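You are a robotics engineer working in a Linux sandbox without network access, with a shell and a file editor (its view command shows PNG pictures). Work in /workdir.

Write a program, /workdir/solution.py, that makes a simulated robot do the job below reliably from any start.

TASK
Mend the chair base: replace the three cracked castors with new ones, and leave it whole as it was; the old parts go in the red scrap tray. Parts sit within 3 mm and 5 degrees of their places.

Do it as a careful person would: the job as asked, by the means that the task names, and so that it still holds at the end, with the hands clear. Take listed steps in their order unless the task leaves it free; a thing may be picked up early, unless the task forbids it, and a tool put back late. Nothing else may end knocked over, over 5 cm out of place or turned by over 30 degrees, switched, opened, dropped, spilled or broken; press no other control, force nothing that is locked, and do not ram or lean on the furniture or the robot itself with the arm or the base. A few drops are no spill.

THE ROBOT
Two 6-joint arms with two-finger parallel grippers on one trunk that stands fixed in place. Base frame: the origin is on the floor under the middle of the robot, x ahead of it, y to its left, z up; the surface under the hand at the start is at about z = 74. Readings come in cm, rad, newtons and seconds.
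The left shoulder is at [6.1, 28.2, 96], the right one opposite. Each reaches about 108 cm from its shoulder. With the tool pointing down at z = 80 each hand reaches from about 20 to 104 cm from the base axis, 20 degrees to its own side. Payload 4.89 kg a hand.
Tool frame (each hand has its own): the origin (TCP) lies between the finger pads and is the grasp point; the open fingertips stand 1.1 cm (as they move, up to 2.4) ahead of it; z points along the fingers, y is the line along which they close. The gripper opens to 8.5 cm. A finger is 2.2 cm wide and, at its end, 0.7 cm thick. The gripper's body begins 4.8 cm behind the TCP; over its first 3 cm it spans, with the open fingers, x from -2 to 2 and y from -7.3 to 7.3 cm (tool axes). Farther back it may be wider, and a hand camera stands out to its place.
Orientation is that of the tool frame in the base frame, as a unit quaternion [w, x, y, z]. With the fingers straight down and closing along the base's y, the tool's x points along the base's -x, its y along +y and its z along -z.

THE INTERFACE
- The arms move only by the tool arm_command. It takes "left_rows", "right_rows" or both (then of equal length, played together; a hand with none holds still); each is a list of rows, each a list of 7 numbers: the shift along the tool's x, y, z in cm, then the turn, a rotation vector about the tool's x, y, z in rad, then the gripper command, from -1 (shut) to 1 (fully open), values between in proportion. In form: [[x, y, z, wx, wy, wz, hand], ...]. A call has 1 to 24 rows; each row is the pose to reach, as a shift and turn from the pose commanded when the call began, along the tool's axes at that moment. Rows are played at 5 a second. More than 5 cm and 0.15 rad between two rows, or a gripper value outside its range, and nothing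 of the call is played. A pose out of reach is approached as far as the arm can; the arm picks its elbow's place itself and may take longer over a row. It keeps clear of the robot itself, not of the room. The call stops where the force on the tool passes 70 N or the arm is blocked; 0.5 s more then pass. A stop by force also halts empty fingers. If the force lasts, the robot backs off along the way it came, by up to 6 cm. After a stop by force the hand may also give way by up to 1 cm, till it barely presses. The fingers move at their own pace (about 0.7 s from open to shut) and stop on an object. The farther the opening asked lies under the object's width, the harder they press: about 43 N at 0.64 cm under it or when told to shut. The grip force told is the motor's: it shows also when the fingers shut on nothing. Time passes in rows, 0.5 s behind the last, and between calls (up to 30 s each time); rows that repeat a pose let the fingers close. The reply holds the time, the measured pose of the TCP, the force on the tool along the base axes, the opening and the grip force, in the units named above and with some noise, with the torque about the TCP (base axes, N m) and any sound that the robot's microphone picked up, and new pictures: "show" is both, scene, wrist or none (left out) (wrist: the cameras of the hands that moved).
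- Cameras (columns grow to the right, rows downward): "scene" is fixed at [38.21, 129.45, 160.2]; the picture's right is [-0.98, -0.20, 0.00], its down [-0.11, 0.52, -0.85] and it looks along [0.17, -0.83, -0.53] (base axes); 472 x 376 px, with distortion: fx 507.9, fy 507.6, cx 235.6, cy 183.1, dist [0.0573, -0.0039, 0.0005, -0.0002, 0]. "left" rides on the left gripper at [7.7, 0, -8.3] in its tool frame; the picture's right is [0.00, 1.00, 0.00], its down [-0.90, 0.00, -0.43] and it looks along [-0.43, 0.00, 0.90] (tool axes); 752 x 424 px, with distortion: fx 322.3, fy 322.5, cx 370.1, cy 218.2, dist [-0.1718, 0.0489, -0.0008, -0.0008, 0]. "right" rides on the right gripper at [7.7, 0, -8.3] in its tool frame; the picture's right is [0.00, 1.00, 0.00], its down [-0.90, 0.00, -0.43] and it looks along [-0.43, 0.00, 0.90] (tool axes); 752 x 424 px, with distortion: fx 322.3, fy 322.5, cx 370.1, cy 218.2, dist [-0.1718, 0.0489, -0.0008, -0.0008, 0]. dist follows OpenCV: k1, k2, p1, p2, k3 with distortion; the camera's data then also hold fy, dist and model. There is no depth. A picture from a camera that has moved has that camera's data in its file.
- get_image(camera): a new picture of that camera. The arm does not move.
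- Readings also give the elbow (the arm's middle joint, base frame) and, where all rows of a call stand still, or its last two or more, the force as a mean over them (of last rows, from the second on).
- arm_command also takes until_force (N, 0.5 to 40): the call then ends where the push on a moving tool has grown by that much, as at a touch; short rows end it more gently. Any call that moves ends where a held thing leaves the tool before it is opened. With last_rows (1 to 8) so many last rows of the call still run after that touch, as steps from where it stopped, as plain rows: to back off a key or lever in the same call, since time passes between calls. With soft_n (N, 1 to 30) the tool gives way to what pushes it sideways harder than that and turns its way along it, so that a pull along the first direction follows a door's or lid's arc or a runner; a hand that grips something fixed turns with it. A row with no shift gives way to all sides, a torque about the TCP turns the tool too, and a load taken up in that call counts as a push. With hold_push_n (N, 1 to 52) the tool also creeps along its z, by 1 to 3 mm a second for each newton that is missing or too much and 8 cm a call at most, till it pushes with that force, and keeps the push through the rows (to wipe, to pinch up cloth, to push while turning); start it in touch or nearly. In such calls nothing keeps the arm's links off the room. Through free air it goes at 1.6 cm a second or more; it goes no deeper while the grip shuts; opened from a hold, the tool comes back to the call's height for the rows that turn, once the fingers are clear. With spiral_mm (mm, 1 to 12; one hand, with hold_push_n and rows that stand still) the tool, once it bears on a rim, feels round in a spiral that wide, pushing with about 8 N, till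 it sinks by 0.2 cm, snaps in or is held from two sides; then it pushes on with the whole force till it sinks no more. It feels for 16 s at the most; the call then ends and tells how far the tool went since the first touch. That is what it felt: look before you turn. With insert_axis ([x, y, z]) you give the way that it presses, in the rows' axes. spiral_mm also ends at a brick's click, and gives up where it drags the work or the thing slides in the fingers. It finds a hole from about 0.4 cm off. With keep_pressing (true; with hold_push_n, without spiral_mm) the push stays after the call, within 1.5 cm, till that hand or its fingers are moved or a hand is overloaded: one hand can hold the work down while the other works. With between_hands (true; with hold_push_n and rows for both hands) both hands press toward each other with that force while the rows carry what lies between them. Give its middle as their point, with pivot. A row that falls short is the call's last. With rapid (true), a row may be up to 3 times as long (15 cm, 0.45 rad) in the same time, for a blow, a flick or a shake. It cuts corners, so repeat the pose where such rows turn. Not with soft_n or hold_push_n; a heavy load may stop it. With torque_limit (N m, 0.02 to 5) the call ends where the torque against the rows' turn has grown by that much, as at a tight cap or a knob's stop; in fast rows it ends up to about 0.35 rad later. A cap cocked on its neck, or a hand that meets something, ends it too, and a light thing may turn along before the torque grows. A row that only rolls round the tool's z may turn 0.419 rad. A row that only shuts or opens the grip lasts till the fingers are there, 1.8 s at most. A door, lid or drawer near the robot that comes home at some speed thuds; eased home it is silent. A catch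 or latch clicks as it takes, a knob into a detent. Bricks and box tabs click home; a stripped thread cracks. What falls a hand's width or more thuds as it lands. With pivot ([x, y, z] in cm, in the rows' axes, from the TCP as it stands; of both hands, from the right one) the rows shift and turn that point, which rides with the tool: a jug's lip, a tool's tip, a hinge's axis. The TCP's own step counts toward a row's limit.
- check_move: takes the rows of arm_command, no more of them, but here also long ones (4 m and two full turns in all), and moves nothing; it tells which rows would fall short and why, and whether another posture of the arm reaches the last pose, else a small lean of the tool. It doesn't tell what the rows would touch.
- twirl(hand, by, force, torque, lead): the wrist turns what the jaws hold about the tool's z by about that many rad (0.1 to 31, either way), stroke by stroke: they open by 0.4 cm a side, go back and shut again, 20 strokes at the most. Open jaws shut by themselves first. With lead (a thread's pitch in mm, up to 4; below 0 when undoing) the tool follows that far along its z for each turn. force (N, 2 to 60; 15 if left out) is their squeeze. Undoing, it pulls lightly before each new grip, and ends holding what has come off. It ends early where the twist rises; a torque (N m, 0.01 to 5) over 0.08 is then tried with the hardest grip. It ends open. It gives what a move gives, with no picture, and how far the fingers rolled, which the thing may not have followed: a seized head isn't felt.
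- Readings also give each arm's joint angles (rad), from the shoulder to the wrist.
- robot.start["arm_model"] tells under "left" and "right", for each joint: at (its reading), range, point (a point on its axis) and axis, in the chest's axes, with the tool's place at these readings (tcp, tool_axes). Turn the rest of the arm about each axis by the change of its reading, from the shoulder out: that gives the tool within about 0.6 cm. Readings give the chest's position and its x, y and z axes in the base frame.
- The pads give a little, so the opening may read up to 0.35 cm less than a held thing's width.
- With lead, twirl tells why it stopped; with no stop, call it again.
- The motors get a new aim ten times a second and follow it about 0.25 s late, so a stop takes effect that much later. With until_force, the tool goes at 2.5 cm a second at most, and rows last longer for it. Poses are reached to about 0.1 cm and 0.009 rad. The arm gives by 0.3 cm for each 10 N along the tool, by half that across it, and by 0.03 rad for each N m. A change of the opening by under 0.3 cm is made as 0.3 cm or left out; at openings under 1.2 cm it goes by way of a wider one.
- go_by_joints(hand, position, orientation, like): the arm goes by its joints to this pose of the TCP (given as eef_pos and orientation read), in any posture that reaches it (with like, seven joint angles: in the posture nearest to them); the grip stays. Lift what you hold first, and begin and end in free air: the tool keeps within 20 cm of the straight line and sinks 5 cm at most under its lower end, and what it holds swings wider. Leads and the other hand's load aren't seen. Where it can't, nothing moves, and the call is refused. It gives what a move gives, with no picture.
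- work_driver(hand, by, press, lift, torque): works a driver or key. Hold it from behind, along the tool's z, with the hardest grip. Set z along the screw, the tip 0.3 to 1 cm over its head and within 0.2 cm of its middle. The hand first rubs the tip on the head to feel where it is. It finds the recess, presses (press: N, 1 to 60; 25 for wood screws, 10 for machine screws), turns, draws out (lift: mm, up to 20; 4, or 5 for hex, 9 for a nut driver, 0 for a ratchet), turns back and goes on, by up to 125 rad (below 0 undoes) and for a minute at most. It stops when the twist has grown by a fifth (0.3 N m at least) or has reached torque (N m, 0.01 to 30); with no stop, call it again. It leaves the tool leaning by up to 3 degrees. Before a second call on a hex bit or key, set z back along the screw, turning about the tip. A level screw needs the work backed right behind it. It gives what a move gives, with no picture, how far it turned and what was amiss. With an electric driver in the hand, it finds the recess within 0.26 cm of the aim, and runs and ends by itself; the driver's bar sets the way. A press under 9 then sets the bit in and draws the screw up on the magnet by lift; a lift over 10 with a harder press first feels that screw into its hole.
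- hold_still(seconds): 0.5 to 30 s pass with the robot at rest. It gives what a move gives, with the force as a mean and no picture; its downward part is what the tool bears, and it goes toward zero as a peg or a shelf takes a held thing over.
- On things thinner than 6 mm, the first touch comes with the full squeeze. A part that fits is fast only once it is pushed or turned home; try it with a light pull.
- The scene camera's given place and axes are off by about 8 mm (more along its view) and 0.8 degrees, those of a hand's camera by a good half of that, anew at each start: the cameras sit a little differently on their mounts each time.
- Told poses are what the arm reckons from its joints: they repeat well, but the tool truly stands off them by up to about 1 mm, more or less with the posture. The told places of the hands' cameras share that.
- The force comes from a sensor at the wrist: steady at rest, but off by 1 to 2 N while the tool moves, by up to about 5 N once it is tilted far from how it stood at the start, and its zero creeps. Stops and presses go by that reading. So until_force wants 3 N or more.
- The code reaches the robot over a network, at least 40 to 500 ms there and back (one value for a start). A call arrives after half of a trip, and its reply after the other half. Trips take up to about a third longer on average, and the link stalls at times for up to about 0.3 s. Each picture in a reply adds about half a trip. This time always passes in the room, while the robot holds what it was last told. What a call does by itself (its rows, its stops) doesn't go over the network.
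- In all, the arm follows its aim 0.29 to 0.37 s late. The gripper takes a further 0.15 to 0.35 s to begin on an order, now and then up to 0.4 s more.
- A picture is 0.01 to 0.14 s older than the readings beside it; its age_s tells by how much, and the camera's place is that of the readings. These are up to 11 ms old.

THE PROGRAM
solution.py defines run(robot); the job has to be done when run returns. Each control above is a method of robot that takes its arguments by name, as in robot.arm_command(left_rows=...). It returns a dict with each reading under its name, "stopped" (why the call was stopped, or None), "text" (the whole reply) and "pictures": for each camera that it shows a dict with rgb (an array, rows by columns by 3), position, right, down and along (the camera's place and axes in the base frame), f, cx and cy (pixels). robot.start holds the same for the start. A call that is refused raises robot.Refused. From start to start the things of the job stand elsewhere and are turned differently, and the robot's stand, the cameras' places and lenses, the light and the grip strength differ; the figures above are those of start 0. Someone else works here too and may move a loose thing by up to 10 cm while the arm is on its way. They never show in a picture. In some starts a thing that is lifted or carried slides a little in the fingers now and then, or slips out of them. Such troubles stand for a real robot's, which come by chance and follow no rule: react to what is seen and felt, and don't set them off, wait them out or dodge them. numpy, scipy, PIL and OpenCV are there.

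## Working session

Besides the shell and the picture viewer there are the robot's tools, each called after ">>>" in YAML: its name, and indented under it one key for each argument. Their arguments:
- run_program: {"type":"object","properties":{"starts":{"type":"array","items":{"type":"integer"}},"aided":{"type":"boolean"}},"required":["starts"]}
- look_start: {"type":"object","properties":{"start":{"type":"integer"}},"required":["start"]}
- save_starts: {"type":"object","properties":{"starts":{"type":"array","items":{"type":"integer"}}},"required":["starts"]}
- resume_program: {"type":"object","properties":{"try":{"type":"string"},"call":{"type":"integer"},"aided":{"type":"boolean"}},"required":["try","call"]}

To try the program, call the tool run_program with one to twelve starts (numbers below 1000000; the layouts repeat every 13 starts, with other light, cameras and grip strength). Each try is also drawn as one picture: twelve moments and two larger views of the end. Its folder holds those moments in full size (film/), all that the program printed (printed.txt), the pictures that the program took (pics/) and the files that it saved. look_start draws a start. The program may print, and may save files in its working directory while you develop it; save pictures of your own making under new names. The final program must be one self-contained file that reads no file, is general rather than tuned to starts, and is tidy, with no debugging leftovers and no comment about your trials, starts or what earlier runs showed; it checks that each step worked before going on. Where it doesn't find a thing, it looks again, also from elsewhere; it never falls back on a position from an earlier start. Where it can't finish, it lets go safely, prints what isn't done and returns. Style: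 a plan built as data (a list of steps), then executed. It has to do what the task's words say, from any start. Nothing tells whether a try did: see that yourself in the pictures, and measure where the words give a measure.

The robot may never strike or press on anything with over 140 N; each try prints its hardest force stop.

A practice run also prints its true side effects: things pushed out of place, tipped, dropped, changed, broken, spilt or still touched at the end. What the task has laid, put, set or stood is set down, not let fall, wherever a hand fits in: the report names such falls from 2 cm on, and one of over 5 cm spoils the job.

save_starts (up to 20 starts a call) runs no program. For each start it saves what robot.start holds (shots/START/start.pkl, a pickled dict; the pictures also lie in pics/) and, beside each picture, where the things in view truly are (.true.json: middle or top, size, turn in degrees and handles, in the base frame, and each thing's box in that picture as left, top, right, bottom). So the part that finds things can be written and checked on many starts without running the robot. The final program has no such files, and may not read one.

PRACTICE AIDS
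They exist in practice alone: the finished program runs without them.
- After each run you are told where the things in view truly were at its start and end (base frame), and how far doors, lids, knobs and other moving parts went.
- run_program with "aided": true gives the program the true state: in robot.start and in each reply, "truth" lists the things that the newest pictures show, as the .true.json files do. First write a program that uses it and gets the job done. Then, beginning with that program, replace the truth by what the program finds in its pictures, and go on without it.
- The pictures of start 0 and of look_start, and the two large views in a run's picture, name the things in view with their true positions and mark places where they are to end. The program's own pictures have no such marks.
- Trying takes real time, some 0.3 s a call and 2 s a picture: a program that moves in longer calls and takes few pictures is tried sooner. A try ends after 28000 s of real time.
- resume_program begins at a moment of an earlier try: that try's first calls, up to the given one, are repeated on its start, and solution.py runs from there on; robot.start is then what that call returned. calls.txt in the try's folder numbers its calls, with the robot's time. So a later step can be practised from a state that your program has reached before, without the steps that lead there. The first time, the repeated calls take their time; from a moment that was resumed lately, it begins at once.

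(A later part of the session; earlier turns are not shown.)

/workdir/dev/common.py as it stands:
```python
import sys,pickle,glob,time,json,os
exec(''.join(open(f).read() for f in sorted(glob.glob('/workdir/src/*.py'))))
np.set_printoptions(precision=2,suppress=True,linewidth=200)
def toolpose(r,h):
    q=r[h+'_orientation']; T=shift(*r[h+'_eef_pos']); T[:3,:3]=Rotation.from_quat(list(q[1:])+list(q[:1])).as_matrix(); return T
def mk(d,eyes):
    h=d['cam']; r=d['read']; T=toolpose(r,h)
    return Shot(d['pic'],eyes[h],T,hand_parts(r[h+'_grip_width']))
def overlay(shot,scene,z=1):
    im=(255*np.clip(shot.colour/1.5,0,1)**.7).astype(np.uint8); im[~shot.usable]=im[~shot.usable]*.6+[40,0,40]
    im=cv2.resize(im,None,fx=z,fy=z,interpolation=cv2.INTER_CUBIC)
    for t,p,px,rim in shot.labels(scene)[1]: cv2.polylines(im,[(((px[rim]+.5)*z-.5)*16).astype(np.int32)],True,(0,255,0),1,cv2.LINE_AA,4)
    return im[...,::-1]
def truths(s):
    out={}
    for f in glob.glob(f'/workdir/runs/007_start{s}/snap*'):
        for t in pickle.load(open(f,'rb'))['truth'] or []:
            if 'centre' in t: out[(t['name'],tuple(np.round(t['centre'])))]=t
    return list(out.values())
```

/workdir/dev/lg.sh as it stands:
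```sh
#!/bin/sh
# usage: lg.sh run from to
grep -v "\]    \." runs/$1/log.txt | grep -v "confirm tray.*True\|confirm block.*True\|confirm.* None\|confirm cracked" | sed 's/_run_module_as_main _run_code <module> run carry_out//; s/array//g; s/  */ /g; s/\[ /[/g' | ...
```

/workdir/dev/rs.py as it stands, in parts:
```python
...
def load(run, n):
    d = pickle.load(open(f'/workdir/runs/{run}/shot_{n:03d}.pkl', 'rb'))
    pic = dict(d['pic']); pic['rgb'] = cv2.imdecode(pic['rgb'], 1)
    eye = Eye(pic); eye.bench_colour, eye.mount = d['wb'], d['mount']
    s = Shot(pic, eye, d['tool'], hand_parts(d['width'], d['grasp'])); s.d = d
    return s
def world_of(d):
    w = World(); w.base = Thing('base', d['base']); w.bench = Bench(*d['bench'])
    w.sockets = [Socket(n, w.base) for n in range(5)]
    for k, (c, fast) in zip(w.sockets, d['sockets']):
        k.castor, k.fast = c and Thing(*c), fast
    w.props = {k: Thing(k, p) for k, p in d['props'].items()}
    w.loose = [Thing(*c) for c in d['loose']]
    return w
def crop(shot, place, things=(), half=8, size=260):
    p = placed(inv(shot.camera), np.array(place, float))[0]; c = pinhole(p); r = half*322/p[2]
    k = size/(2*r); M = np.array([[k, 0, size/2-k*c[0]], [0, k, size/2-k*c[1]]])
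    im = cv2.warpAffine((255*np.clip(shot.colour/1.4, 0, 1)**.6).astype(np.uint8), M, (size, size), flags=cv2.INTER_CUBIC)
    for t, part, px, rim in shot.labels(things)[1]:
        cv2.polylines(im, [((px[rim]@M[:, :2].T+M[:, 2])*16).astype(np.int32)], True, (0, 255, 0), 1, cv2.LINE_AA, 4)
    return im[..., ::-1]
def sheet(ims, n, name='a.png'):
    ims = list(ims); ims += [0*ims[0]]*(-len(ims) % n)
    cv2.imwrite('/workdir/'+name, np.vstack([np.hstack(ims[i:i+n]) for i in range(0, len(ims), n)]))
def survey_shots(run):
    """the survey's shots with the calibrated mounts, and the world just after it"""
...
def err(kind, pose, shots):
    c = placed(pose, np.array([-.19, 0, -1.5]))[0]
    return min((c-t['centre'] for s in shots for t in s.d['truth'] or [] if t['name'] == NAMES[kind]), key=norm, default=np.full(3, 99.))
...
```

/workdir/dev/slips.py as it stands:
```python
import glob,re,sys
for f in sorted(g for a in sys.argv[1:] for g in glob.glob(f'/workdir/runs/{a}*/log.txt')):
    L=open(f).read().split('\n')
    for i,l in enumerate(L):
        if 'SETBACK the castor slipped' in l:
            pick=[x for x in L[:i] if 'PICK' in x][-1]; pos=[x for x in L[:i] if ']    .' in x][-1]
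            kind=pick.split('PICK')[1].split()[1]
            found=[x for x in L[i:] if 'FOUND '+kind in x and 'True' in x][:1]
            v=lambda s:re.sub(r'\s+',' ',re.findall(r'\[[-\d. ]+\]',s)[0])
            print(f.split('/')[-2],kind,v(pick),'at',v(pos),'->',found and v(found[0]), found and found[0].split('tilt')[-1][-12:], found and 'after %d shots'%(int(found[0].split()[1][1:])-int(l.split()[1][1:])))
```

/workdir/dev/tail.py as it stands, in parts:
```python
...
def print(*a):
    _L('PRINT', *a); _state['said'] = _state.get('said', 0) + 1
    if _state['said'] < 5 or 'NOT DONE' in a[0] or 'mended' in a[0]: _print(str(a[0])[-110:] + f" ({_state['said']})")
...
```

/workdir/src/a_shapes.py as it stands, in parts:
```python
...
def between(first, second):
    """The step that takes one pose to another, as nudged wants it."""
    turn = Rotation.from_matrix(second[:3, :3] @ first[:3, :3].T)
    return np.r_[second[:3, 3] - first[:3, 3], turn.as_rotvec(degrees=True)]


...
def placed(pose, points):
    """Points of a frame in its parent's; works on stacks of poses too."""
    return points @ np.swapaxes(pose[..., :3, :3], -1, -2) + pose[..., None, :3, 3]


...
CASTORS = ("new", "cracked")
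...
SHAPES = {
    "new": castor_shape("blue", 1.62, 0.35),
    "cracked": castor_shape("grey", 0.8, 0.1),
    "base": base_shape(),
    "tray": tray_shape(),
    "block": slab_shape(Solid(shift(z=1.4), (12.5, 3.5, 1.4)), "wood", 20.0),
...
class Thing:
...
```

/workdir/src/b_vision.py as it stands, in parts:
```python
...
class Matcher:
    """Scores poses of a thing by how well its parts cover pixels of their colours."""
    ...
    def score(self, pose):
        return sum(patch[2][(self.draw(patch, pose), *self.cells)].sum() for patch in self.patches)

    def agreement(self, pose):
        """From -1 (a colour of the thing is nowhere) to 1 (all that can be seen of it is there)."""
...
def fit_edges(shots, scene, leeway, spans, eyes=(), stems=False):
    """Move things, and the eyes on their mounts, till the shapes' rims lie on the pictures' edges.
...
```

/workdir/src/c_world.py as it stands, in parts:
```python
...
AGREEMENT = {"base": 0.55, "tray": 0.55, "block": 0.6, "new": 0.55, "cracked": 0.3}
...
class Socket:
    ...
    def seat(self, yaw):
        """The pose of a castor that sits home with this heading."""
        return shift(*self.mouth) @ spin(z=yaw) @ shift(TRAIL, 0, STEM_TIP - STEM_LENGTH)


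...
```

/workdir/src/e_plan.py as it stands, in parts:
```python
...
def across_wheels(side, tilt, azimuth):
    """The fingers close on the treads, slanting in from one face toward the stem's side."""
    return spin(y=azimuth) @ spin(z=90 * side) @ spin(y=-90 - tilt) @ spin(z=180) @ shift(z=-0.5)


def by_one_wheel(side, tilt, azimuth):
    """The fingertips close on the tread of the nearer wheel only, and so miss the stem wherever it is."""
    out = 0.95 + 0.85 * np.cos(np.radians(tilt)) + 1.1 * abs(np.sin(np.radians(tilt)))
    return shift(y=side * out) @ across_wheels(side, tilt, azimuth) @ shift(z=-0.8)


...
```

```bash
cd /workdir && python3 dev/slips.py 014 | sed 's/014_start//; s/after //; s/ shots//; s/\.[0-9]*//g'; grep -h SETBACK runs/014_*/log.txt | grep -v slipped | sed 's/.*SETBACK//; s/<.*attempt/</' | sort | uniq -c | sort -rn | cut -c1-150; grep -B6 -A3 -i "force" runs/014_start42/log.txt | grep -v FORCED | grep -B5 -A2 -i "force" | cut -c1-220
```

```text
33 cracked [ 69 -22 85] at [ 56 -35 89] -> [ 58 -37 76]  49/49 4
33 cracked [52 -0 85] at [ 60 -19 89] -> [ 51 -24 76]  113/111 4
33 cracked [69 22 85] at [ 65 -34 85] -> [ 66 -33 76]  48/49 4
34 cracked [ 63 -22 85] at [ 65 -28 89] -> [ 72 -36 76]  49/49 4
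34 cracked [63 22 85] at [65 8 89] -> [46 4 76]  90/90 9
34 new [73 33 76] at [63 11 88] -> [53 4 76 ]  108/111 4
35 cracked [ 54 -27 85 ] at [ 49 -31 90] -> [ 43 -30 76]  90/90 4
35 cracked [37 -5 85 ] at [ 53 -41 88 ] -> [ 53 -42 76]  90/90 4
35 cracked [54 17 85 ] at [ 44 -48 90] -> [ 44 -48 76]  49/49 4
36 cracked [69 27 85] at [ 61 -26 90 ] -> [ 54 -32 76]  49/49 4
36 new [85 33 76] at [75 35 89] -> [75 44 76]  90/90 4
36 new [74 42 76] at [73 40 84] -> [77 30 76]  146/146 4
37 cracked [42 5 85 ] at [56 -7 89] -> [51 0 76]  48/49 4
37 cracked [51 0 76] at [57 -6 87 ] -> [49 -0 76]  90/90 4
38 cracked [42 0 85] at [ 54 -27 90] -> [ 53 -19 76]  48/49 4
38 new [44 9 76] at [44 9 87 ] -> [] [] []
39 cracked [47 4 85] at [ 57 -22 90 ] -> [ 52 -11 76]  90/90 4
39 new [67 49 76] at [55 21 88] -> [43 -5 76]  89/90 30
39 new [53 -5 76] at [47 -2 88] -> [43 -5 76]  89/90 4
40 cracked [ 59 -22 85] at [ 55 -26 90] -> [ 67 -32 77 ]  104/104 4
40 cracked [42 0 85] at [ 46 -14 90] -> [51 -7 76]  112/111 4
40 cracked [58 22 85] at [58 18 90] -> [67 12 76]  90/90 4
41 new [41 4 76 ] at [46 -8 90] -> [ 54 -23 76]  111/111 4
41 new [64 32 76 ] at [50 7 88] -> [ 50 -19 76]  97/111 30
41 new [ 54 -23 76] at [ 51 -19 86] -> [ 50 -19 76]  97/111 4
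42 cracked [ 63 -32 85] at [ 60 -34 90] -> [ 53 -26 76]  114/111 4
42 cracked [ 53 -26 76] at [ 53 -36 84] -> [ 54 -33 76]  90/90 4
42 cracked [47 -9 85] at [ 56 -35 90] -> [ 56 -28 76]  92/90 4
42 cracked [63 12 85] at [58 14 94] -> [] [] []
42 cracked [63 12 85] at [ 55 -30 87] -> [] [] []
43 cracked [37 9 85] at [40 0 94] -> [38 -9 76]  113/111 17
43 cracked [54 32 85] at [ 49 -21 94] -> [ 49 -24 76]  90/90 14
43 new [65 45 76] at [62 33 87] -> [66 48 76]  48/49 4
43 new [50 44 76] at [47 34 87] -> [52 36 76]  90/90 2
44 cracked [58 32 85] at [53 -7 93] -> [85 27 77]  134/49 139
44 new [55 51 76] at [56 44 90] -> [59 52 76]  48/49 4
     53  no castor can be got hold of < stand fetch shift_closer
     10  a cracked castor is not in sight < scrap
      6  the cracked castor is still in the socket < stand
      3  the castor did not come to rest where it should < scrap set_down
      2  the fingers did not close on the wheels < stand fetch shift_closer pick_up take_hold
      2  no castor can be got hold of < scrap fetch shift_closer
      1  the right arm was held up on its way < scrap set_down carry travel _go2 go
      1  the fingers did not close on the wheels < scrap fetch pick_up take_hold
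      1  the castor no longer lies as it did < stand fetch pick_up take_hold
      1  the castor does not sit in the hand as it should < stand aim measure_grasp
      1  the castor did not stay where it was laid < scrap set_down
[c75 p22 231s]    . r 8 [ 49.85 -49.89  84.75] F [ 0.7  0.4 -0.7] w 5.16  
[c76 p23 232s] confirm tray [ 57.14 -48.76  74.03] True [0.1  0.17 0.   0.   0.   0.14] 
[c77 p23 234s]    . r 2 [ 49.75 -49.8   84.78] F [ 1.3  0.4 -1.7] w 5.16  
[c78 p23 235s]    . r 2 [ 49.88 -49.88  84.74] F [ 0.7  0.9 -1.4] w 5.16  
[c79 p23 239s]    . r 7 [ 49.84 -49.79  78.5 ] F [-0.3  0.1 -0.7] w 5.16  
[c80 p23 243s]    . r 23 [ 49.84 -49.83  77.27] F [ 0.9  0.5 -0.8] w 5.16  stopped in row 12 (right hand): the force on the tool changed by as much as was asked; the commanded pose now lies on the row's line, as far alon
[c81 p23 245s]    . r 2 [ 49.84 -49.83  77.27] F [ 0.7  0.2 -0.9] w 6.24  
[c82 p23 247s]    . r 8 [ 49.83 -49.85  84.31] F [ 0.5  0.4 -0.6] w 6.24  
--
[c116 p29 336s]    . r 3 [ 62.69 -47.83  85.54] F [-0.1 -0.4 -0.2] w 4.97  
[c117 p30 337s] confirm tray [ 57.02 -49.47  74.03] True [ 0.1  -0.07  0.    0.    0.   -0.08] 
[c118 p30 339s]    . r 2 [ 62.83 -47.87  85.65] F [ 0.2 -0.6 -0.6] w 4.97  
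[c119 p30 340s]    . r 2 [ 62.68 -47.82  85.6 ] F [ 0.4 -0.6 -0.7] w 4.97  
[c120 p30 343s]    . r 7 [ 62.75 -47.84  79.29] F [ 0.1  0.1 -0.1] w 4.97  
[c121 p30 347s]    . r 23 [ 62.72 -47.89  78.07] F [0.1 0.1 1.6] w 4.97  stopped in row 11 (right hand): the force on the tool changed by as much as was asked; the commanded pose now lies on the row's line, as far along 
[c122 p30 348s]    . r 2 [ 62.72 -47.89  78.07] F [ 0.3 -0.1  1.4] w 6.24  
[c123 p30 350s]    . r 8 [ 60.93 -50.29  84.4 ] F [-0.5 -0.5 -0.3] w 6.24  
--
[c131 p31 367s]    . r 4 [62.85 12.53 86.32] F [ -1.1   0.4 -13.3] w 4.68  
[c132 p31 368s]    . r 4 [62.85 12.53 86.32] F [ -0.7   1.5 -19.7] w 4.68  
[c133 p31 370s]    . r 4 [62.9  12.58 87.72] F [-2.9 -1.5 -0.2] w 4.68 pop 
[c134 p31 372s]    . r 4 [62.81 12.47 88.93] F [ 1.1  0.4 -1. ] w 4.68  
[c135 p31 373s]    . r 1 [62.82 12.49 89.95] F [1.  0.  0.4] w 4.72  
[c136 p31 375s]    . r 24 [62.48 11.97 90.1 ] F [ 0.8  5.9 -0.9] w 4.72  stopped in row 3 (right hand): the force on the tool passed its limit at 106 N (the readings are from after the stop); the commanded pose is now th
[c137 p31 378s]    . r 7 [62.72 12.48 89.21] F [-2.   0.   5.8] w 4.72  
[c137 p31 378s] SETBACK the right arm was held up on its way < _run_module_as_main _run_code <module> run carry_out attempt scrap set_down carry travel _go2 go
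[c137 p31 378s] PRINT scrap the cracked castor of leg 2: the right arm was held up on its way
[c137 p31 378s] == recover
[c138 p31 379s]    . r 1 [62.81 12.45 89.62] F [-1.6  1.2 -0.5] w 4.72  
[c139 p31 381s]    . r 13 [61.7  12.09 90.45] F [-1.3  5.1 -1.1] w 4.72  stopped in row 4 (right hand): the force on the tool passed its limit at 95 N (the readings are from after the stop); the commanded pose is now the
[c140 p31 383s]    . r 7 [62.46 12.45 90.18] F [-11.5  -1.1  17.2] w 4.72  
[c141 p31 386s]    . r 9 [58.41 14.65 94.83] F [0.9 0.6 0.2] w 0.0  stopped in row 7 (right hand): the held thing left the tool; the commanded pose is now the measured one
--
[c161 p35 436s]    . r 24 [ 60.49 -45.43  90.19] F [ 0.3  1.3 -2.2] w 4.76  
[c162 p35 438s]    . r 3 [ 60.18 -52.56  90.05] F [-0.7  1.1 -2.4] w 4.76  
[c163 p35 440s]    . r 3 [ 60.22 -52.6   85.52] F [-0.7  1.4 -1.9] w 4.76  
[c164 p36 441s] confirm tray [ 56.81 -49.4   74.03] True [-0.13 -0.02  0.    0.    0.   -0.16] 
[c165 p36 445s]    . r 7 [ 60.21 -52.53  79.35] F [ 0.6  0.2 -2.1] w 4.76  
[c166 p36 448s]    . r 24 [ 60.23 -52.59  77.96] F [-0.4  0.5 -1.1] w 4.72  stopped in row 13 (right hand): the force on the tool changed by as much as was asked; the commanded pose now lies on the row's line, as far alo
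[c167 p36 450s]    . r 2 [ 60.23 -52.59  77.96] F [-0.6  0.5 -1.4] w 6.24  
[c168 p36 452s]    . r 8 [ 62.89 -51.08  84.27] F [-0.2  0.2 -2. ] w 6.24  
```

```bash
cd /workdir && grep -E "^\[c(12[6-9]|13[0-5]) " runs/014_start42/log.txt | cut -c1-130; echo; grep -h -B2 -A2 " pop" runs/013_start20/log.txt | cut -c12-100; echo; for s in 38 39 41 44; do grep -A1 "FORCED DROP" runs/014_start$s/log.txt | grep "\. [lr]" | cut -c18-50 | tr '\n' ' '; echo; done; python3 - <<'EOF'
import pickle
for s in (38,39,41,44,35,43,33): print(s,[round(float(v)) for v in pickle.load(open(f'/workdir/runs/014_start{s}/shot_020.pkl','rb'))['bench']])
EOF
```

```text
[c126 p31 358s]    . r 5 [59.91 12.53 92.59] F [0.8 0.4 0.4] w 6.24  
[c127 p31 360s]    . r 7 [62.75 12.48 86.29] F [1.5 0.1 1.1] w 6.24  
[c128 p31 361s]    . r 2 [62.85 12.5  86.29] F [1.5 0.3 1.2] w 6.24  
[c129 p31 363s]    . r 2 [62.84 12.53 86.32] F [1.6 0.3 1. ] w 4.68  
[c130 p31 365s]    . r 4 [62.84 12.53 86.32] F [ 0.2  0.1 -5.6] w 4.68  
[c131 p31 367s]    . r 4 [62.85 12.53 86.32] F [ -1.1   0.4 -13.3] w 4.68  
[c132 p31 368s]    . r 4 [62.85 12.53 86.32] F [ -0.7   1.5 -19.7] w 4.68  
[c133 p31 370s]    . r 4 [62.9  12.58 87.72] F [-2.9 -1.5 -0.2] w 4.68 pop 
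[c134 p31 372s]    . r 4 [62.81 12.47 88.93] F [ 1.1  0.4 -1. ] w 4.68  
[c135 p31 373s]    . r 1 [62.82 12.49 89.95] F [1.  0.  0.4] w 4.72  

0s]    . r 4 [ 67.76 -22.41  86.2 ] F [-2.5  0.4 -8.8] w 4.74  
2s]    . r 4 [ 67.76 -22.41  86.2 ] F [ -3.1   0.5 -16.5] w 4.74  
4s]    . r 4 [ 67.85 -22.42  87.07] F [-0.1  0.2 -0.8] w 4.74 pop 
5s]    . r 5 [ 67.74 -22.43  88.99] F [ 0.  -0.1 -1. ] w 4.74  
7s]    . r 1 [ 67.76 -22.42  89.96] F [ 0.1  0.3 -1.1] w 4.74  

9s]    . r 4 [51.5   0.   86.13] F [ -2.    0.4 -10. ] w 4.67  
1s]    . r 4 [51.5   0.   86.13] F [ -2.1   1.4 -17.2] w 4.67  
2s]    . r 4 [51.55  0.   87.03] F [ 0.8 -0.1 -0.6] w 4.67 pop 
4s]    . r 5 [51.53  0.06 88.96] F [-0.1  0.  -1.1] w 4.67  
6s]    . r 1 [51.54  0.05 89.96] F [-0.1  0.2 -0.7] w 4.67  

5s]    . r 4 [67.85 22.48 86.24] F [ -2.5   0.4 -15. ] w 4.67  
7s]    . r 4 [67.85 22.48 86.24] F [ -2.4   1.1 -20.3] w 4.67  
8s]    . r 4 [67.89 22.49 87.42] F [ 1.  -0.1 -0.4] w 4.67 pop 
1s]    . r 5 [67.88 22.47 89.04] F [ 0.2  0.5 -1.1] w 4.67  
2s]    . r 1 [67.88 22.46 89.95] F [ 0.4  0.  -0.7] w 4.67  

 . r 2 [ 54.23 -27.83  90.17] F [   . l 2 [44.86  9.27 87.1 ] F [-0 
 . r 2 [ 57.71 -22.65  90.01] F [   . l 2 [55.32 21.39 88.87] F [-0   . r 2 [47.17 -2.57 88.56] F [-0 
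 . r 2 [46.39 -8.12 90.09] F [-0.   . l 2 [50.66  7.9  88.97] F [-0   . r 2 [ 51.39 -19.69  86.12] F  
 . l 2 [53.51 -7.83 93.95] F [ 1.   . l 2 [56.63 44.64 90.04] F [-0 
38 [35, 102, -61, 61]
39 [40, 110, -56, 66]
41 [35, 104, -66, 56]
44 [34, 103, -51, 71]
35 [30, 100, -66, 56]
43 [30, 100, -52, 71]
33 [45, 114, -62, 61]
```

```bash
cd /workdir && sed -n '133,142p' runs/014_start42/calls.txt; grep -E "PICK" runs/014_start42/log.txt | sed -n '4,5p' | cut -c1-160; cat > solution.py <<'EOF'
import numpy as np, cv2
def run(robot):
    ims=[]
    for cam in ('scene','right'):
        r=robot.get_image(camera=cam); ims.append(r['pictures'][cam]['rgb'][...,::-1])
        print([(t['centre'],t['tilt'],t['yaw']) for t in r['truth'] if t['name']=='cracked castor'])
    print(robot.start['right_eef_pos'],robot.start['right_orientation'])
    cv2.imwrite('both.png',np.hstack([cv2.resize(ims[0],(532,424)),ims[1][:,100:652]]))
EOF
```

```text
133 303.9 s arm_command
134 305.4 s arm_command
135 306.5 s arm_command
136 308.0 s arm_command
137 310.2 s arm_command
138 311.1 s arm_command
139 312.6 s arm_command
140 314.7 s arm_command
141 316.9 s arm_command
142 323.2 s arm_command
[c83 p24 249s] PICK right cracked [47.64 -9.93 85.83] toolz [ 0.42  0.   -0.91] goal [ 63.12 -50.81  76.93] 119
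[c106 p28 308s] PICK right cracked [ 56.57 -28.27  76.75] toolz [-0.97 -0.26 -0.  ] goal [ 65.31 -47.4   76.93] -90
```

>>> resume_program:
  try: "014_start42"
  call: 135
  aided: true

```text
start 42: the program ran to its end; ended at 307 s after 2 calls; force stops 0; side effects: castor worn4 is still touched; picture: runs/015_start42/film.png
truly, at the start (base frame, cm): blue castor middle [59.7, 38.9, 76.3], turned -179.0 degrees; blue castor middle [76.5, 23.5, 76.3], turned 158.0 degrees; blue castor middle [90.1, -23.8, 84.3], turned -90.0 degrees; blue castor middle [90.1, 3.9, 84.3], turned -90.0 degrees; blue castor middle [50.6, -0.4, 76.3], turned 170.0 degrees; cracked castor middle [47.4, -10.0, 84.3], turned -90.0 degrees; cracked castor middle [63.7, -32.4, 84.3], turned -90.0 degrees; cracked castor middle [63.7, 12.5, 84.3], turned -90.0 degrees; scrap tray top [57.0, -48.5, 74.4], turned -90.0 degrees; castor block middle [50.8, 20.0, 75.4], turned -90.0 degrees; red scrap tray middle [57.0, -48.5, 76.7], turned -90.0 degrees; chair base leaflet middle [92.8, 29.3, 87.3], turned -92.0 degrees
truly, at the end (base frame, cm): blue castor middle [59.7, 38.9, 76.3], turned -179.0 degrees; blue castor middle [76.5, 23.5, 76.3], turned 158.0 degrees; blue castor middle [90.1, -23.8, 84.3], turned -90.0 degrees; blue castor middle [90.1, 3.9, 84.3], turned -90.0 degrees; blue castor middle [50.6, -0.4, 76.3], turned 170.0 degrees; cracked castor middle [65.1, -46.3, 77.3], turned -1.0 degrees; cracked castor middle [50.0, -51.6, 76.7], turned -157.0 degrees; cracked castor middle [63.9, 12.4, 85.2], turned -90.0 degrees; castor block middle [50.8, 20.0, 75.4], turned -90.0 degrees; chair base leaflet middle [92.8, 29.3, 87.3], turned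 -92.0 degrees
[([65.1, -46.3, 77.3], 111, -1.0), ([50.0, -51.6, 76.7], 90, -157.0), ([63.9, 12.4, 85.2], 3, -90.0)]
[([65.1, -46.3, 77.3], 111, -1.0), ([50.0, -51.6, 76.7], 90, -157.0), ([63.9, 12.4, 85.2], 3, -90.0)]
[62.85, 12.46, 89.95] [0.216, 0.0, 0.976, 0.0]
```

View /workdir/runs/015_start42/both.png

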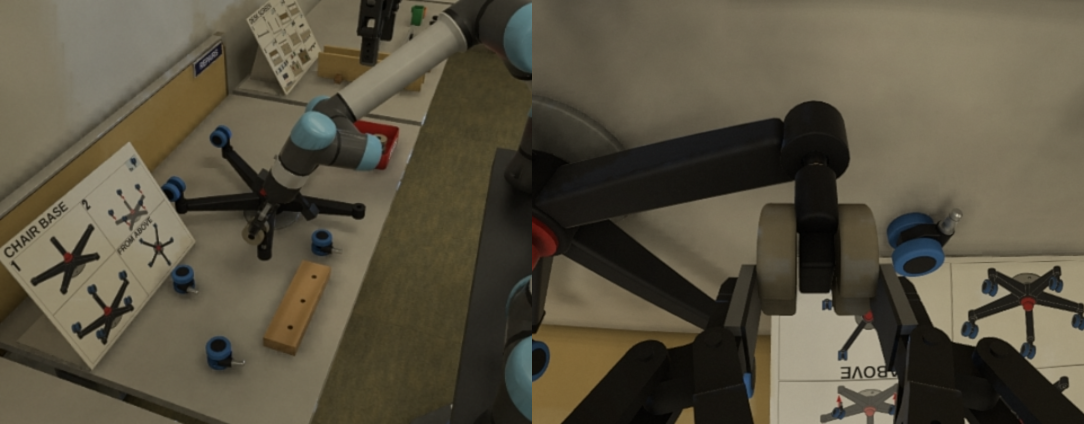

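```bash
cd /workdir && for s in 33 34 35 36 37 40 42 43 44; do echo -n "$s: "; grep -E "FORCED|SETBACK the castor slipped" runs/014_start$s/log.txt | awk '{printf "%s", ($4=="FORCED")?"F":"s "}'; echo; done; dev/lg.sh 014_start36 20 100 130 | grep -E "PICK|SETBACK|FOUND cr" ; grep "confirm cracked" runs/014_start36/log.txt | head -4 | cut -c1-150; echo; dev/lg.sh 014_start43 20 190 130 | grep -E "SETBACK|FOUND cr|UPDATE" | cut -c1-110
```

```text
33: Fs Fs Fs 
34: Fs Fs Fs 
35: Fs Fs Fs 
36: Fs Fs Fs 
37: Fs Fs F
40: Fs Fs Fs 
42: Fs Fs Fs s s 
43: s Fs Fs Fs 
44: Fs Fs 
[c24 p12 99s] PICK right cracked [69.05 -17.42 85.84] toolz [0.42 0. -0.91] goal [56.14 -31.48 76.94] -60
[c41 p14 157s] PICK right cracked [52.75 5.03 85.84] toolz [0.42 0. -0.91] goal [67.96 -31.41 76.94] -120
[c62 p16 212s] PICK right cracked [69.07 27.47 85.84] toolz [0.64 0. -0.77] goal [59.74 -38.43 76.94] -90
[c77 p16 251s] SETBACK the castor slipped out of the fingers < attempt scrap set_down carry travel _go2 go _follow2 grip _cmd comm
[c88 p20 282s] FOUND cracked [54.35 -32.89 76.81] True err [0.06 0.07 -0.01] tilt 49.9/49
[c88 p20 284s] FOUND cracked [63.03 -29.67 76.96] True err [-0.14 0.06 0.04] tilt 162.0/169
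[c88 p20 285s] PICK left new [85.9 33.57 76.39] toolz [-0.38 0.77 -0.52] goal [66.05 -19.14 85.84] -120
[c100 p21 315s] SETBACK the castor slipped out of the fingers < attempt stand aim carry travel _go2 go _follow2 grip _cmd command
[c41 p14 152s] confirm cracked [ 56.12 -31.34  76.94] True [-0.01  0.14  0.    0.    0.    0.  ] err [0.08 0.07 0.15] tilt 51.0/49
[c62 p16 210s] confirm cracked [ 68.05 -31.23  76.94] True [0.09 0.18 0.   0.   0.   0.  ] err [-0.11 -0.22  0.15] tilt 51.0/49
[c88 p20 279s] confirm cracked [ 56.12 -31.34  76.94] False [0. 0. 0. 0. 0. 0.] err [1.38 1.47 0.15] tilt 51.0/49
[c88 p20 279s] confirm cracked [ 68.46 -31.49  76.94] True [ 0.42 -0.26  0.    0.    0.    0.  ] err [ 0.01 -0.18  0.15] tilt 51.0/49

[c24 p12 108s] UPDATE missing [] [('new', ([50.93, 44.72, 76.38])), ('new', ([65.43, 45.18, 76.38])), ('new', 
[c52 p14 190s] SETBACK the castor slipped out of the fingers < attempt scrap set_down carry travel _go2 go _fo
[c63 p18 214s] UPDATE missing [] [('new', ([50.93, 44.72, 76.38])), ('new', ([65.43, 45.18, 76.38])), ('new', 
[c70 p18 232s] SETBACK the fingers did not close on the wheels < attempt scrap fetch pick_up take_hold
[c79 p21 254s] UPDATE missing ['cracked'] [('new', ([50.93, 44.72, 76.38])), ('new', ([65.43, 45.18, 76.38])),
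[c101 p31 311s] FOUND cracked [38.52 -9.52 76.45] True err [0.01 -0.01 -0.02] tilt 113.7/111
[c101 p31 311s] UPDATE missing [] [('new', ([50.91, 44.73, 76.38])), ('new', ([65.44, 45.19, 76.38])), ('new',
[c135 p34 401s] SETBACK the castor slipped out of the fingers < attempt scrap set_down carry travel _go2 go _f
[c146 p38 446s] UPDATE missing ['cracked'] [('new', ([50.91, 44.73, 76.38])), ('new', ([65.44, 45.19, 76.38]))
[c168 p48 510s] FOUND cracked [49.06 -24.69 76.76] True err [0.04 0.01 0.06] tilt 90.0/90
[c168 p48 510s] UPDATE missing [] [('new', ([50.93, 44.69, 76.38])), ('new', ([65.42, 45.13, 76.38])), ('new',
[c180 p49 541s] SETBACK the castor slipped out of the fingers < attempt stand aim carry travel _go2 go _follow
```

```bash
cd /workdir && for f in $(grep -l "does not sit\|did not come to rest\|did not stay" runs/014_*/log.txt); do echo $f; grep -v "\]    \." $f | grep -v "confirm tray\|PRINT\|None\|==" | grep -B2 "does not sit\|did not come to rest\|did not stay" | sed 's/< _run.*//; s/array//g; s/  */ /g' | cut -c1-150; done; for f in $(grep -l "did not close" runs/014_start{39,41,37,38}/log.txt); do echo $f; grep -v "\]    \." $f | grep -v "confirm tray\|PRINT\|None\|==" | grep -B2 "SETBACK.*did not close" | sed 's/< _run.*//; s/array//g; s/  */ /g' | cut -c1-150; done
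```

```text
runs/014_start37/log.txt
[c88 p24 333s] confirm cracked [49.9 -0.46 76.35] True [-0.07 0.01 0. 0. 0. 0. ] err [-0.01 0.07 0.05] tilt 90.0/90
[c92 p24 344s] FORCED DROP
[c102 p25 361s] SETBACK the castor did not come to rest where it should 
[c111 p29 386s] confirm cracked [ 58.94 -24.97 76.9 ] True [ 0.09 -0.09 0. 0. 0. 0. ] err [-0.01 0.15 0.11] tilt 51.0/49
[c117 p30 400s] SETBACK the castor did not come to rest where it should 
[c126 p34 428s] confirm cracked [ 58.96 -25.07 76.9 ] True [ 0.02 -0.1 0. 0. 0. 0. ] err [0.01 0.05 0.11] tilt 51.0/49
[c131 p35 440s] SETBACK the castor did not come to rest where it should 
[c140 p39 467s] confirm cracked [ 58.98 -25.08 76.9 ] True [ 0.02 -0.01 0. 0. 0. 0. ] err [0.03 0.03 0.11] tilt 51.0/49
[c149 p41 488s] confirm cracked [ 69.65 -18.75 76.75] False [0. 0. 0. 0. 0. 0.] err [1.15 2.17 0.05] tilt 90.0/90
[c149 p41 488s] SETBACK the castor did not stay where it was laid 
--
[c341 p67 994s] PICK left new [64.56 43.8 76.35] toolz [-0.26 0.77 -0.59] goal [42.43 4.06 85.8 ] -30
[c344 p68 1000s] confirm new [64.53 43.82 76.35] True [-0.03 0.02 0. 0. 0. 0. ] err [0.01 0.1 0.05] tilt 90.0/90
[c350 p69 1021s] SETBACK the castor does not sit in the hand as it should 
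runs/014_start39/log.txt
[c304 p77 764s] PICK right new [43.67 -5.21 76.77] toolz [-0.7 0.71 -0.12] goal [49.5 -9.5 76.29] -120
[c308 p78 775s] confirm new [43.67 -5.24 76.77] True [ 0. -0.02 0. 0. 0. 0. ] err [ 0.06 -0.1 -0.14] tilt 89.3/90
[c311 p78 782s] SETBACK the fingers did not close on the wheels 
runs/014_start38/log.txt
[c219 p27 586s] PICK left new [51.16 5.05 76.45] toolz [-0. 1. 0.] goal [64.5 37.5 76.45] -30
[c223 p28 592s] confirm new [51.16 5.06 76.45] True [0. 0.02 0. 0. 0. 0. ] err [0. 0.03 0.15] tilt 90.0/90
[c225 p28 597s] SETBACK the fingers did not close on the wheels 
```

```bash
cd /workdir && grep -E "^\[c(22[2-5]) " runs/014_start38/log.txt | grep "\. [lr]" | cut -c1-130;  grep -E "^\[c(30[7-9]|31[0-3]) " runs/014_start39/log.txt | grep "\. [lr]"| cut -c1-130; cat > solution.py <<'EOF'
import numpy as np, cv2
def run(robot):
    hand='left' if robot.start['left_eef_pos'][2]<100 else 'right'
    ims=[]
    for g in (None,5.4,4.6,0):
        if g is not None: r=robot.arm_command(**{hand+'_rows':[[0,0,0,0,0,0,2*g/8.5-1]]*2}); print(r[hand+'_grip_width'])
        r=robot.get_image(camera=hand); ims.append(r['pictures'][hand]['rgb'][124:,226:526,::-1])
        print([(t['centre'],t['tilt'],t['yaw']) for t in r['truth'] if t['name']=='blue castor' and t['centre'][2]<80])
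    cv2.imwrite('both.png',np.hstack(ims))
EOF
```

```text
[c222 p27 591s]    . l 4 [51.21  5.07 86.6 ] F [-0.1 -0.6 -0.3] w 6.24  
[c224 p28 595s]    . l 7 [51.1   5.07 79.53] F [ 0.8 -0.1  0. ] w 6.24  
[c225 p28 597s]    . l 2 [51.1   5.06 79.55] F [ 0.8 -0.2  0.2] w 0.0  
[c307 p77 774s]    . r 1 [43.27 -9.74 82.75] F [ 0.1 -0.6  1.2] w 6.21  
[c309 p78 778s]    . r 7 [43.59 -5.48 77.09] F [ 0.4 -1.1  1.3] w 6.21  
[c310 p78 779s]    . r 2 [43.71 -5.56 77.18] F [-0.6 -0.3  0.8] w 6.21  
[c311 p78 782s]    . r 2 [43.7  -5.57 77.21] F [-0.2 -0.9  1.2] w 5.52  
[c312 p78 784s]    . r 2 [43.7  -5.57 77.21] F [ 0.2 -0.5  1.1] w 6.23  
[c313 p78 786s]    . r 8 [43.31 -9.83 82.82] F [ 0.2 -0.4  1.3] w 6.23  
```

>>> resume_program:
  try: "014_start39"
  call: 310
  aided: true

```text
start 39: the program ran to its end; ended at 704 s after 7 calls; force stops 0; side effects: castor on the floor; castor is still touched; picture: runs/016_start39/film.png
truly, at the start (base frame, cm): blue castor middle [69.1, 48.8, 76.3], turned -36.0 degrees; blue castor middle [49.5, 16.0, 76.3], turned 172.0 degrees; blue castor middle [90.1, -8.9, 84.3], turned -90.0 degrees; blue castor middle [90.1, 18.9, 84.3], turned -90.0 degrees; blue castor middle [52.3, -5.6, 76.3], turned -162.0 degrees; cracked castor middle [47.4, 5.0, 84.3], turned -90.0 degrees; cracked castor middle [63.7, -17.4, 84.3], turned -90.0 degrees; cracked castor middle [63.7, 27.4, 84.3], turned -90.0 degrees; scrap tray top [57.0, -33.5, 74.4], turned -90.0 degrees; red scrap tray middle [57.0, -33.5, 76.7], turned -90.0 degrees; castor block middle [50.8, 35.0, 75.4], turned -90.0 degrees
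truly, at the end (base frame, cm): blue castor middle [17.9, 49.7, 2.9], turned -32.0 degrees; blue castor middle [63.7, -17.5, 84.3], turned -91.0 degrees; blue castor middle [90.1, -8.9, 84.3], turned -90.0 degrees; blue castor middle [90.1, 18.9, 84.3], turned -90.0 degrees; blue castor middle [44.9, -5.0, 76.6], turned -83.0 degrees; cracked castor middle [65.2, -31.5, 76.7], turned -170.0 degrees; cracked castor middle [50.4, -30.3, 76.0], turned -150.0 degrees; cracked castor middle [60.8, -37.3, 76.0], turned 180.0 degrees; scrap tray top [57.0, -33.8, 74.4], turned -91.0 degrees; red scrap tray middle [57.0, -33.8, 76.7], turned -91.0 degrees; castor block middle [50.8, 35.0, 75.4], turned -90.0 degrees
[([17.9, 49.7, 2.9], 111, -32.0), ([45.1, -5.0, 76.6], 90, -84.0)]
5.52
[([17.9, 49.7, 2.9], 111, -32.0), ([44.9, -5.0, 76.6], 90, -83.0)]
5.52
[([17.9, 49.7, 2.9], 111, -32.0), ([44.9, -5.0, 76.6], 90, -83.0)]
5.52
[([17.9, 49.7, 2.9], 111, -32.0), ([44.9, -5.0, 76.6], 90, -83.0)]
```

>>> resume_program:
  try: "014_start38"
  call: 224
  aided: true

```text
start 38: the program ran to its end; ended at 507 s after 7 calls; force stops 0; side effects: none; picture: runs/017_start38/film.png
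truly, at the start (base frame, cm): blue castor middle [58.5, 43.0, 76.3], turned 166.0 degrees; blue castor middle [51.8, 6.4, 76.3], turned 58.0 degrees; blue castor middle [85.1, -13.9, 84.3], turned -90.0 degrees; blue castor middle [85.1, 13.9, 84.3], turned -90.0 degrees; blue castor middle [57.2, 31.3, 76.3], turned 79.0 degrees; cracked castor middle [42.4, 0.0, 84.3], turned -90.0 degrees; cracked castor middle [58.7, -22.4, 84.3], turned -90.0 degrees; cracked castor middle [58.7, 22.4, 84.3], turned -90.0 degrees; scrap tray top [52.0, -38.5, 74.4], turned -90.0 degrees; castor block middle [45.8, 30.0, 75.4], turned -90.0 degrees; red scrap tray middle [52.0, -38.5, 76.7], turned -90.0 degrees; chair base leaflet middle [92.9, 39.0, 87.3], turned -90.0 degrees
truly, at the end (base frame, cm): blue castor middle [58.7, -22.5, 84.3], turned -91.0 degrees; blue castor middle [45.5, 10.6, 76.3], turned 59.0 degrees; blue castor middle [85.1, -13.9, 84.3], turned -90.0 degrees; blue castor middle [85.1, 13.9, 84.3], turned -90.0 degrees; blue castor middle [42.4, 0.0, 84.3], turned -90.0 degrees; cracked castor middle [60.3, -35.4, 76.0], turned -180.0 degrees; cracked castor middle [45.2, -35.3, 76.0], turned -150.0 degrees; cracked castor middle [55.6, -42.3, 76.0], turned 179.0 degrees; scrap tray top [51.9, -38.9, 74.4], turned -90.0 degrees; castor block middle [45.8, 30.0, 75.4], turned -90.0 degrees; red scrap tray middle [51.9, -38.9, 76.7], turned -90.0 degrees
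[([45.5, 10.6, 76.3], 90, 59.0)]
5.44
[([45.5, 10.6, 76.3], 90, 59.0)]
4.63
[([45.5, 10.6, 76.3], 90, 59.0)]
0.0
[([45.5, 10.6, 76.3], 90, 59.0)]
```

```bash
cd /workdir && export OMP_NUM_THREADS=1 OPENBLAS_NUM_THREADS=1 && cat > /tmp/d4.py <<'EOF'
exec(open('/workdir/dev/rs.py').read())
rng=np.random.default_rng(0); pts=[]
for p in SHAPES['new'].parts:
    i=rng.integers(len(p.points),size=(4000,2)); t=rng.random((4000,1)); pts.append(p.points[i[:,0]]*t+p.points[i[:,1]]*(1-t))
pts=np.vstack(pts)
def ext(g):
    q=placed(inv(g),pts); m=(abs(q[:,0])<1.25)&(q[:,2]<2.3); return max(abs(q[m,1]))
for az in (24,36,42,48,60,70,80,204,222,240,250,260):
    print(az,[round(ext(across_wheels(1,t,az)),1) for t in (-30,-15,0,15,30,40,48,60)])
print(max(ext(by_one_wheel(1,t,a)) for t in range(-90,91,15) for a in range(0,360,15)))
s=load('014_start37',69); 
print(between(inv(s.d['grasp']),inv(s.d['grasp'])), err('new',s.tool@inv(s.d['grasp']),[s]), [t for t in s.d['truth'] if t['name']=='blue castor' and t['centre'][2]>85], s.d['width'])
sheet([crop(s,(s.tool@inv(s.d['grasp']))[:3,3],[Thing('new',s.tool@inv(s.d['grasp']))],size=300)],1)
EOF
python3 /tmp/d4.py | sed 's/np.float64//g; s/[()]//g'
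```

```text
24 [2.5, 2.5, 2.5, 2.5, 2.5, 2.5, 2.5, 2.5]
36 [2.5, 2.5, 2.5, 2.5, 2.5, 2.5, 2.5, 2.5]
42 [2.5, 2.5, 2.5, 2.5, 2.5, 2.5, 2.5, 2.5]
48 [2.5, 2.5, 2.5, 2.5, 2.5, 2.5, 2.5, 2.5]
60 [2.5, 2.5, 2.5, 2.5, 2.5, 2.5, 2.5, 2.5]
70 [2.5, 2.5, 2.5, 2.5, 2.5, 2.5, 2.5, 2.5]
80 [2.6, 2.6, 2.6, 2.6, 2.6, 2.8, 3.1, 3.3]
204 [2.5, 2.5, 2.5, 2.5, 2.5, 2.5, 2.5, 2.5]
222 [2.5, 2.5, 2.5, 2.5, 2.5, 2.5, 2.5, 2.5]
240 [2.5, 2.5, 2.5, 2.5, 2.5, 2.5, 2.5, 2.5]
250 [2.5, 2.5, 2.5, 2.5, 2.5, 2.5, 2.5, 3.9]
260 [2.6, 2.6, 2.6, 2.6, 2.6, 2.8, 3.3, 5.1]
3.8287459371042143
[0. 0. 0. 0. 0. 0.] [-1.31 -1.81 -0.18] [{'name': 'blue castor', 'centre': [43.5, 6.0, 88.4], 'size': [4.7, 5.4, 8.0], 'yaw': -123.0, 'tilt': 4, 'foot_top_z': [84.2, 92.6]}] 5.02
```

View /workdir/a.png

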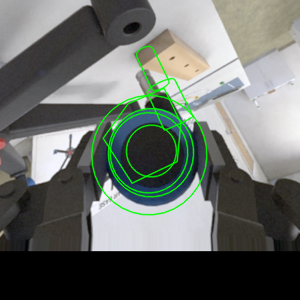

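```bash
cd /workdir && export OMP_NUM_THREADS=1 OPENBLAS_NUM_THREADS=1 && cat > dev/bk.py <<'EOF'
# socket reading benchmark
exec(open('/workdir/dev/rs.py').read())
import re
def one(run):
    out=[]; ends=[int(m) for m in re.findall(r'p(\d+) \d+s\] UPDATE',open(f'/workdir/runs/{run}/log.txt').read())][1:5]
    for e in [None]+ends:
        if e is None: shots,w=survey_shots(run)
        else: shots=[load(run,n) for n in range(e-3,e+1)]; w=world_of(shots[-1].d)
        for k in w.sockets[1:4]:
            before,k.castor=k.castor,None
            true=[t['name'][0] for t in shots[-1].d['truth']+shots[-2].d['truth']+shots[-3].d['truth'] if 'castor' == t['name'][-6:] and norm(np.array(t['centre'])-k.mouth)<4]
            true=true[0] if true else (before and dict(new='b',cracked='c')[before.kind]) or '-'
            for kind in CASTORS:
                m=Matcher(Thing(kind,k.seat(0)),shots,w.scene)
                if m.in_view>1.2:
                    c=Thing(kind,k.seat(max(np.arange(0,360,6),key=lambda a:m.score(k.seat(a))))); a=m.agreement(c.pose)
                    sh=fit_edges(shots,[*w.scene,c],{c:(.1,.1,.1,0,0,5)},(4,2))[1]
                    out.append((kind,true==dict(new='b',cracked='c')[kind],a,sh))
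            k.castor=before
    return out
R=sum(Pool(2).map(one,[f'014_start{s}' for s in (33,34,35,36,37,40,42,43)]),[])
for kind in CASTORS:
    for t in (True,False):
        a=np.array([r[2:] for r in R if r[0]==kind and r[1]==t]); print(kind,t,len(a),np.percentile(a[:,0],(0,10,50,90,100)),np.percentile(a[:,1],(0,10,50,90,100)))
        if not t: print('  ',a[a[:,0]>AGREEMENT[kind]-.1].round(2).tolist())
EOF
python3 dev/bk.py
```

```text
new True 6 [0.92 0.93 0.96 0.98 0.98] [0.65 0.66 0.79 0.85 0.87]
new False 75 [-1.   -1.   -1.   -0.94 -0.46] [0.04 0.07 0.11 0.56 0.59]
   []
cracked True 34 [-0.02  0.35  0.79  0.93  0.96] [0.04 0.54 0.61 0.71 0.81]
cracked False 47 [-0.96 -0.51 -0.14  0.03  0.53] [0.04 0.05 0.09 0.13 0.15]
   [[0.38, 0.11], [0.53, 0.05]]
```

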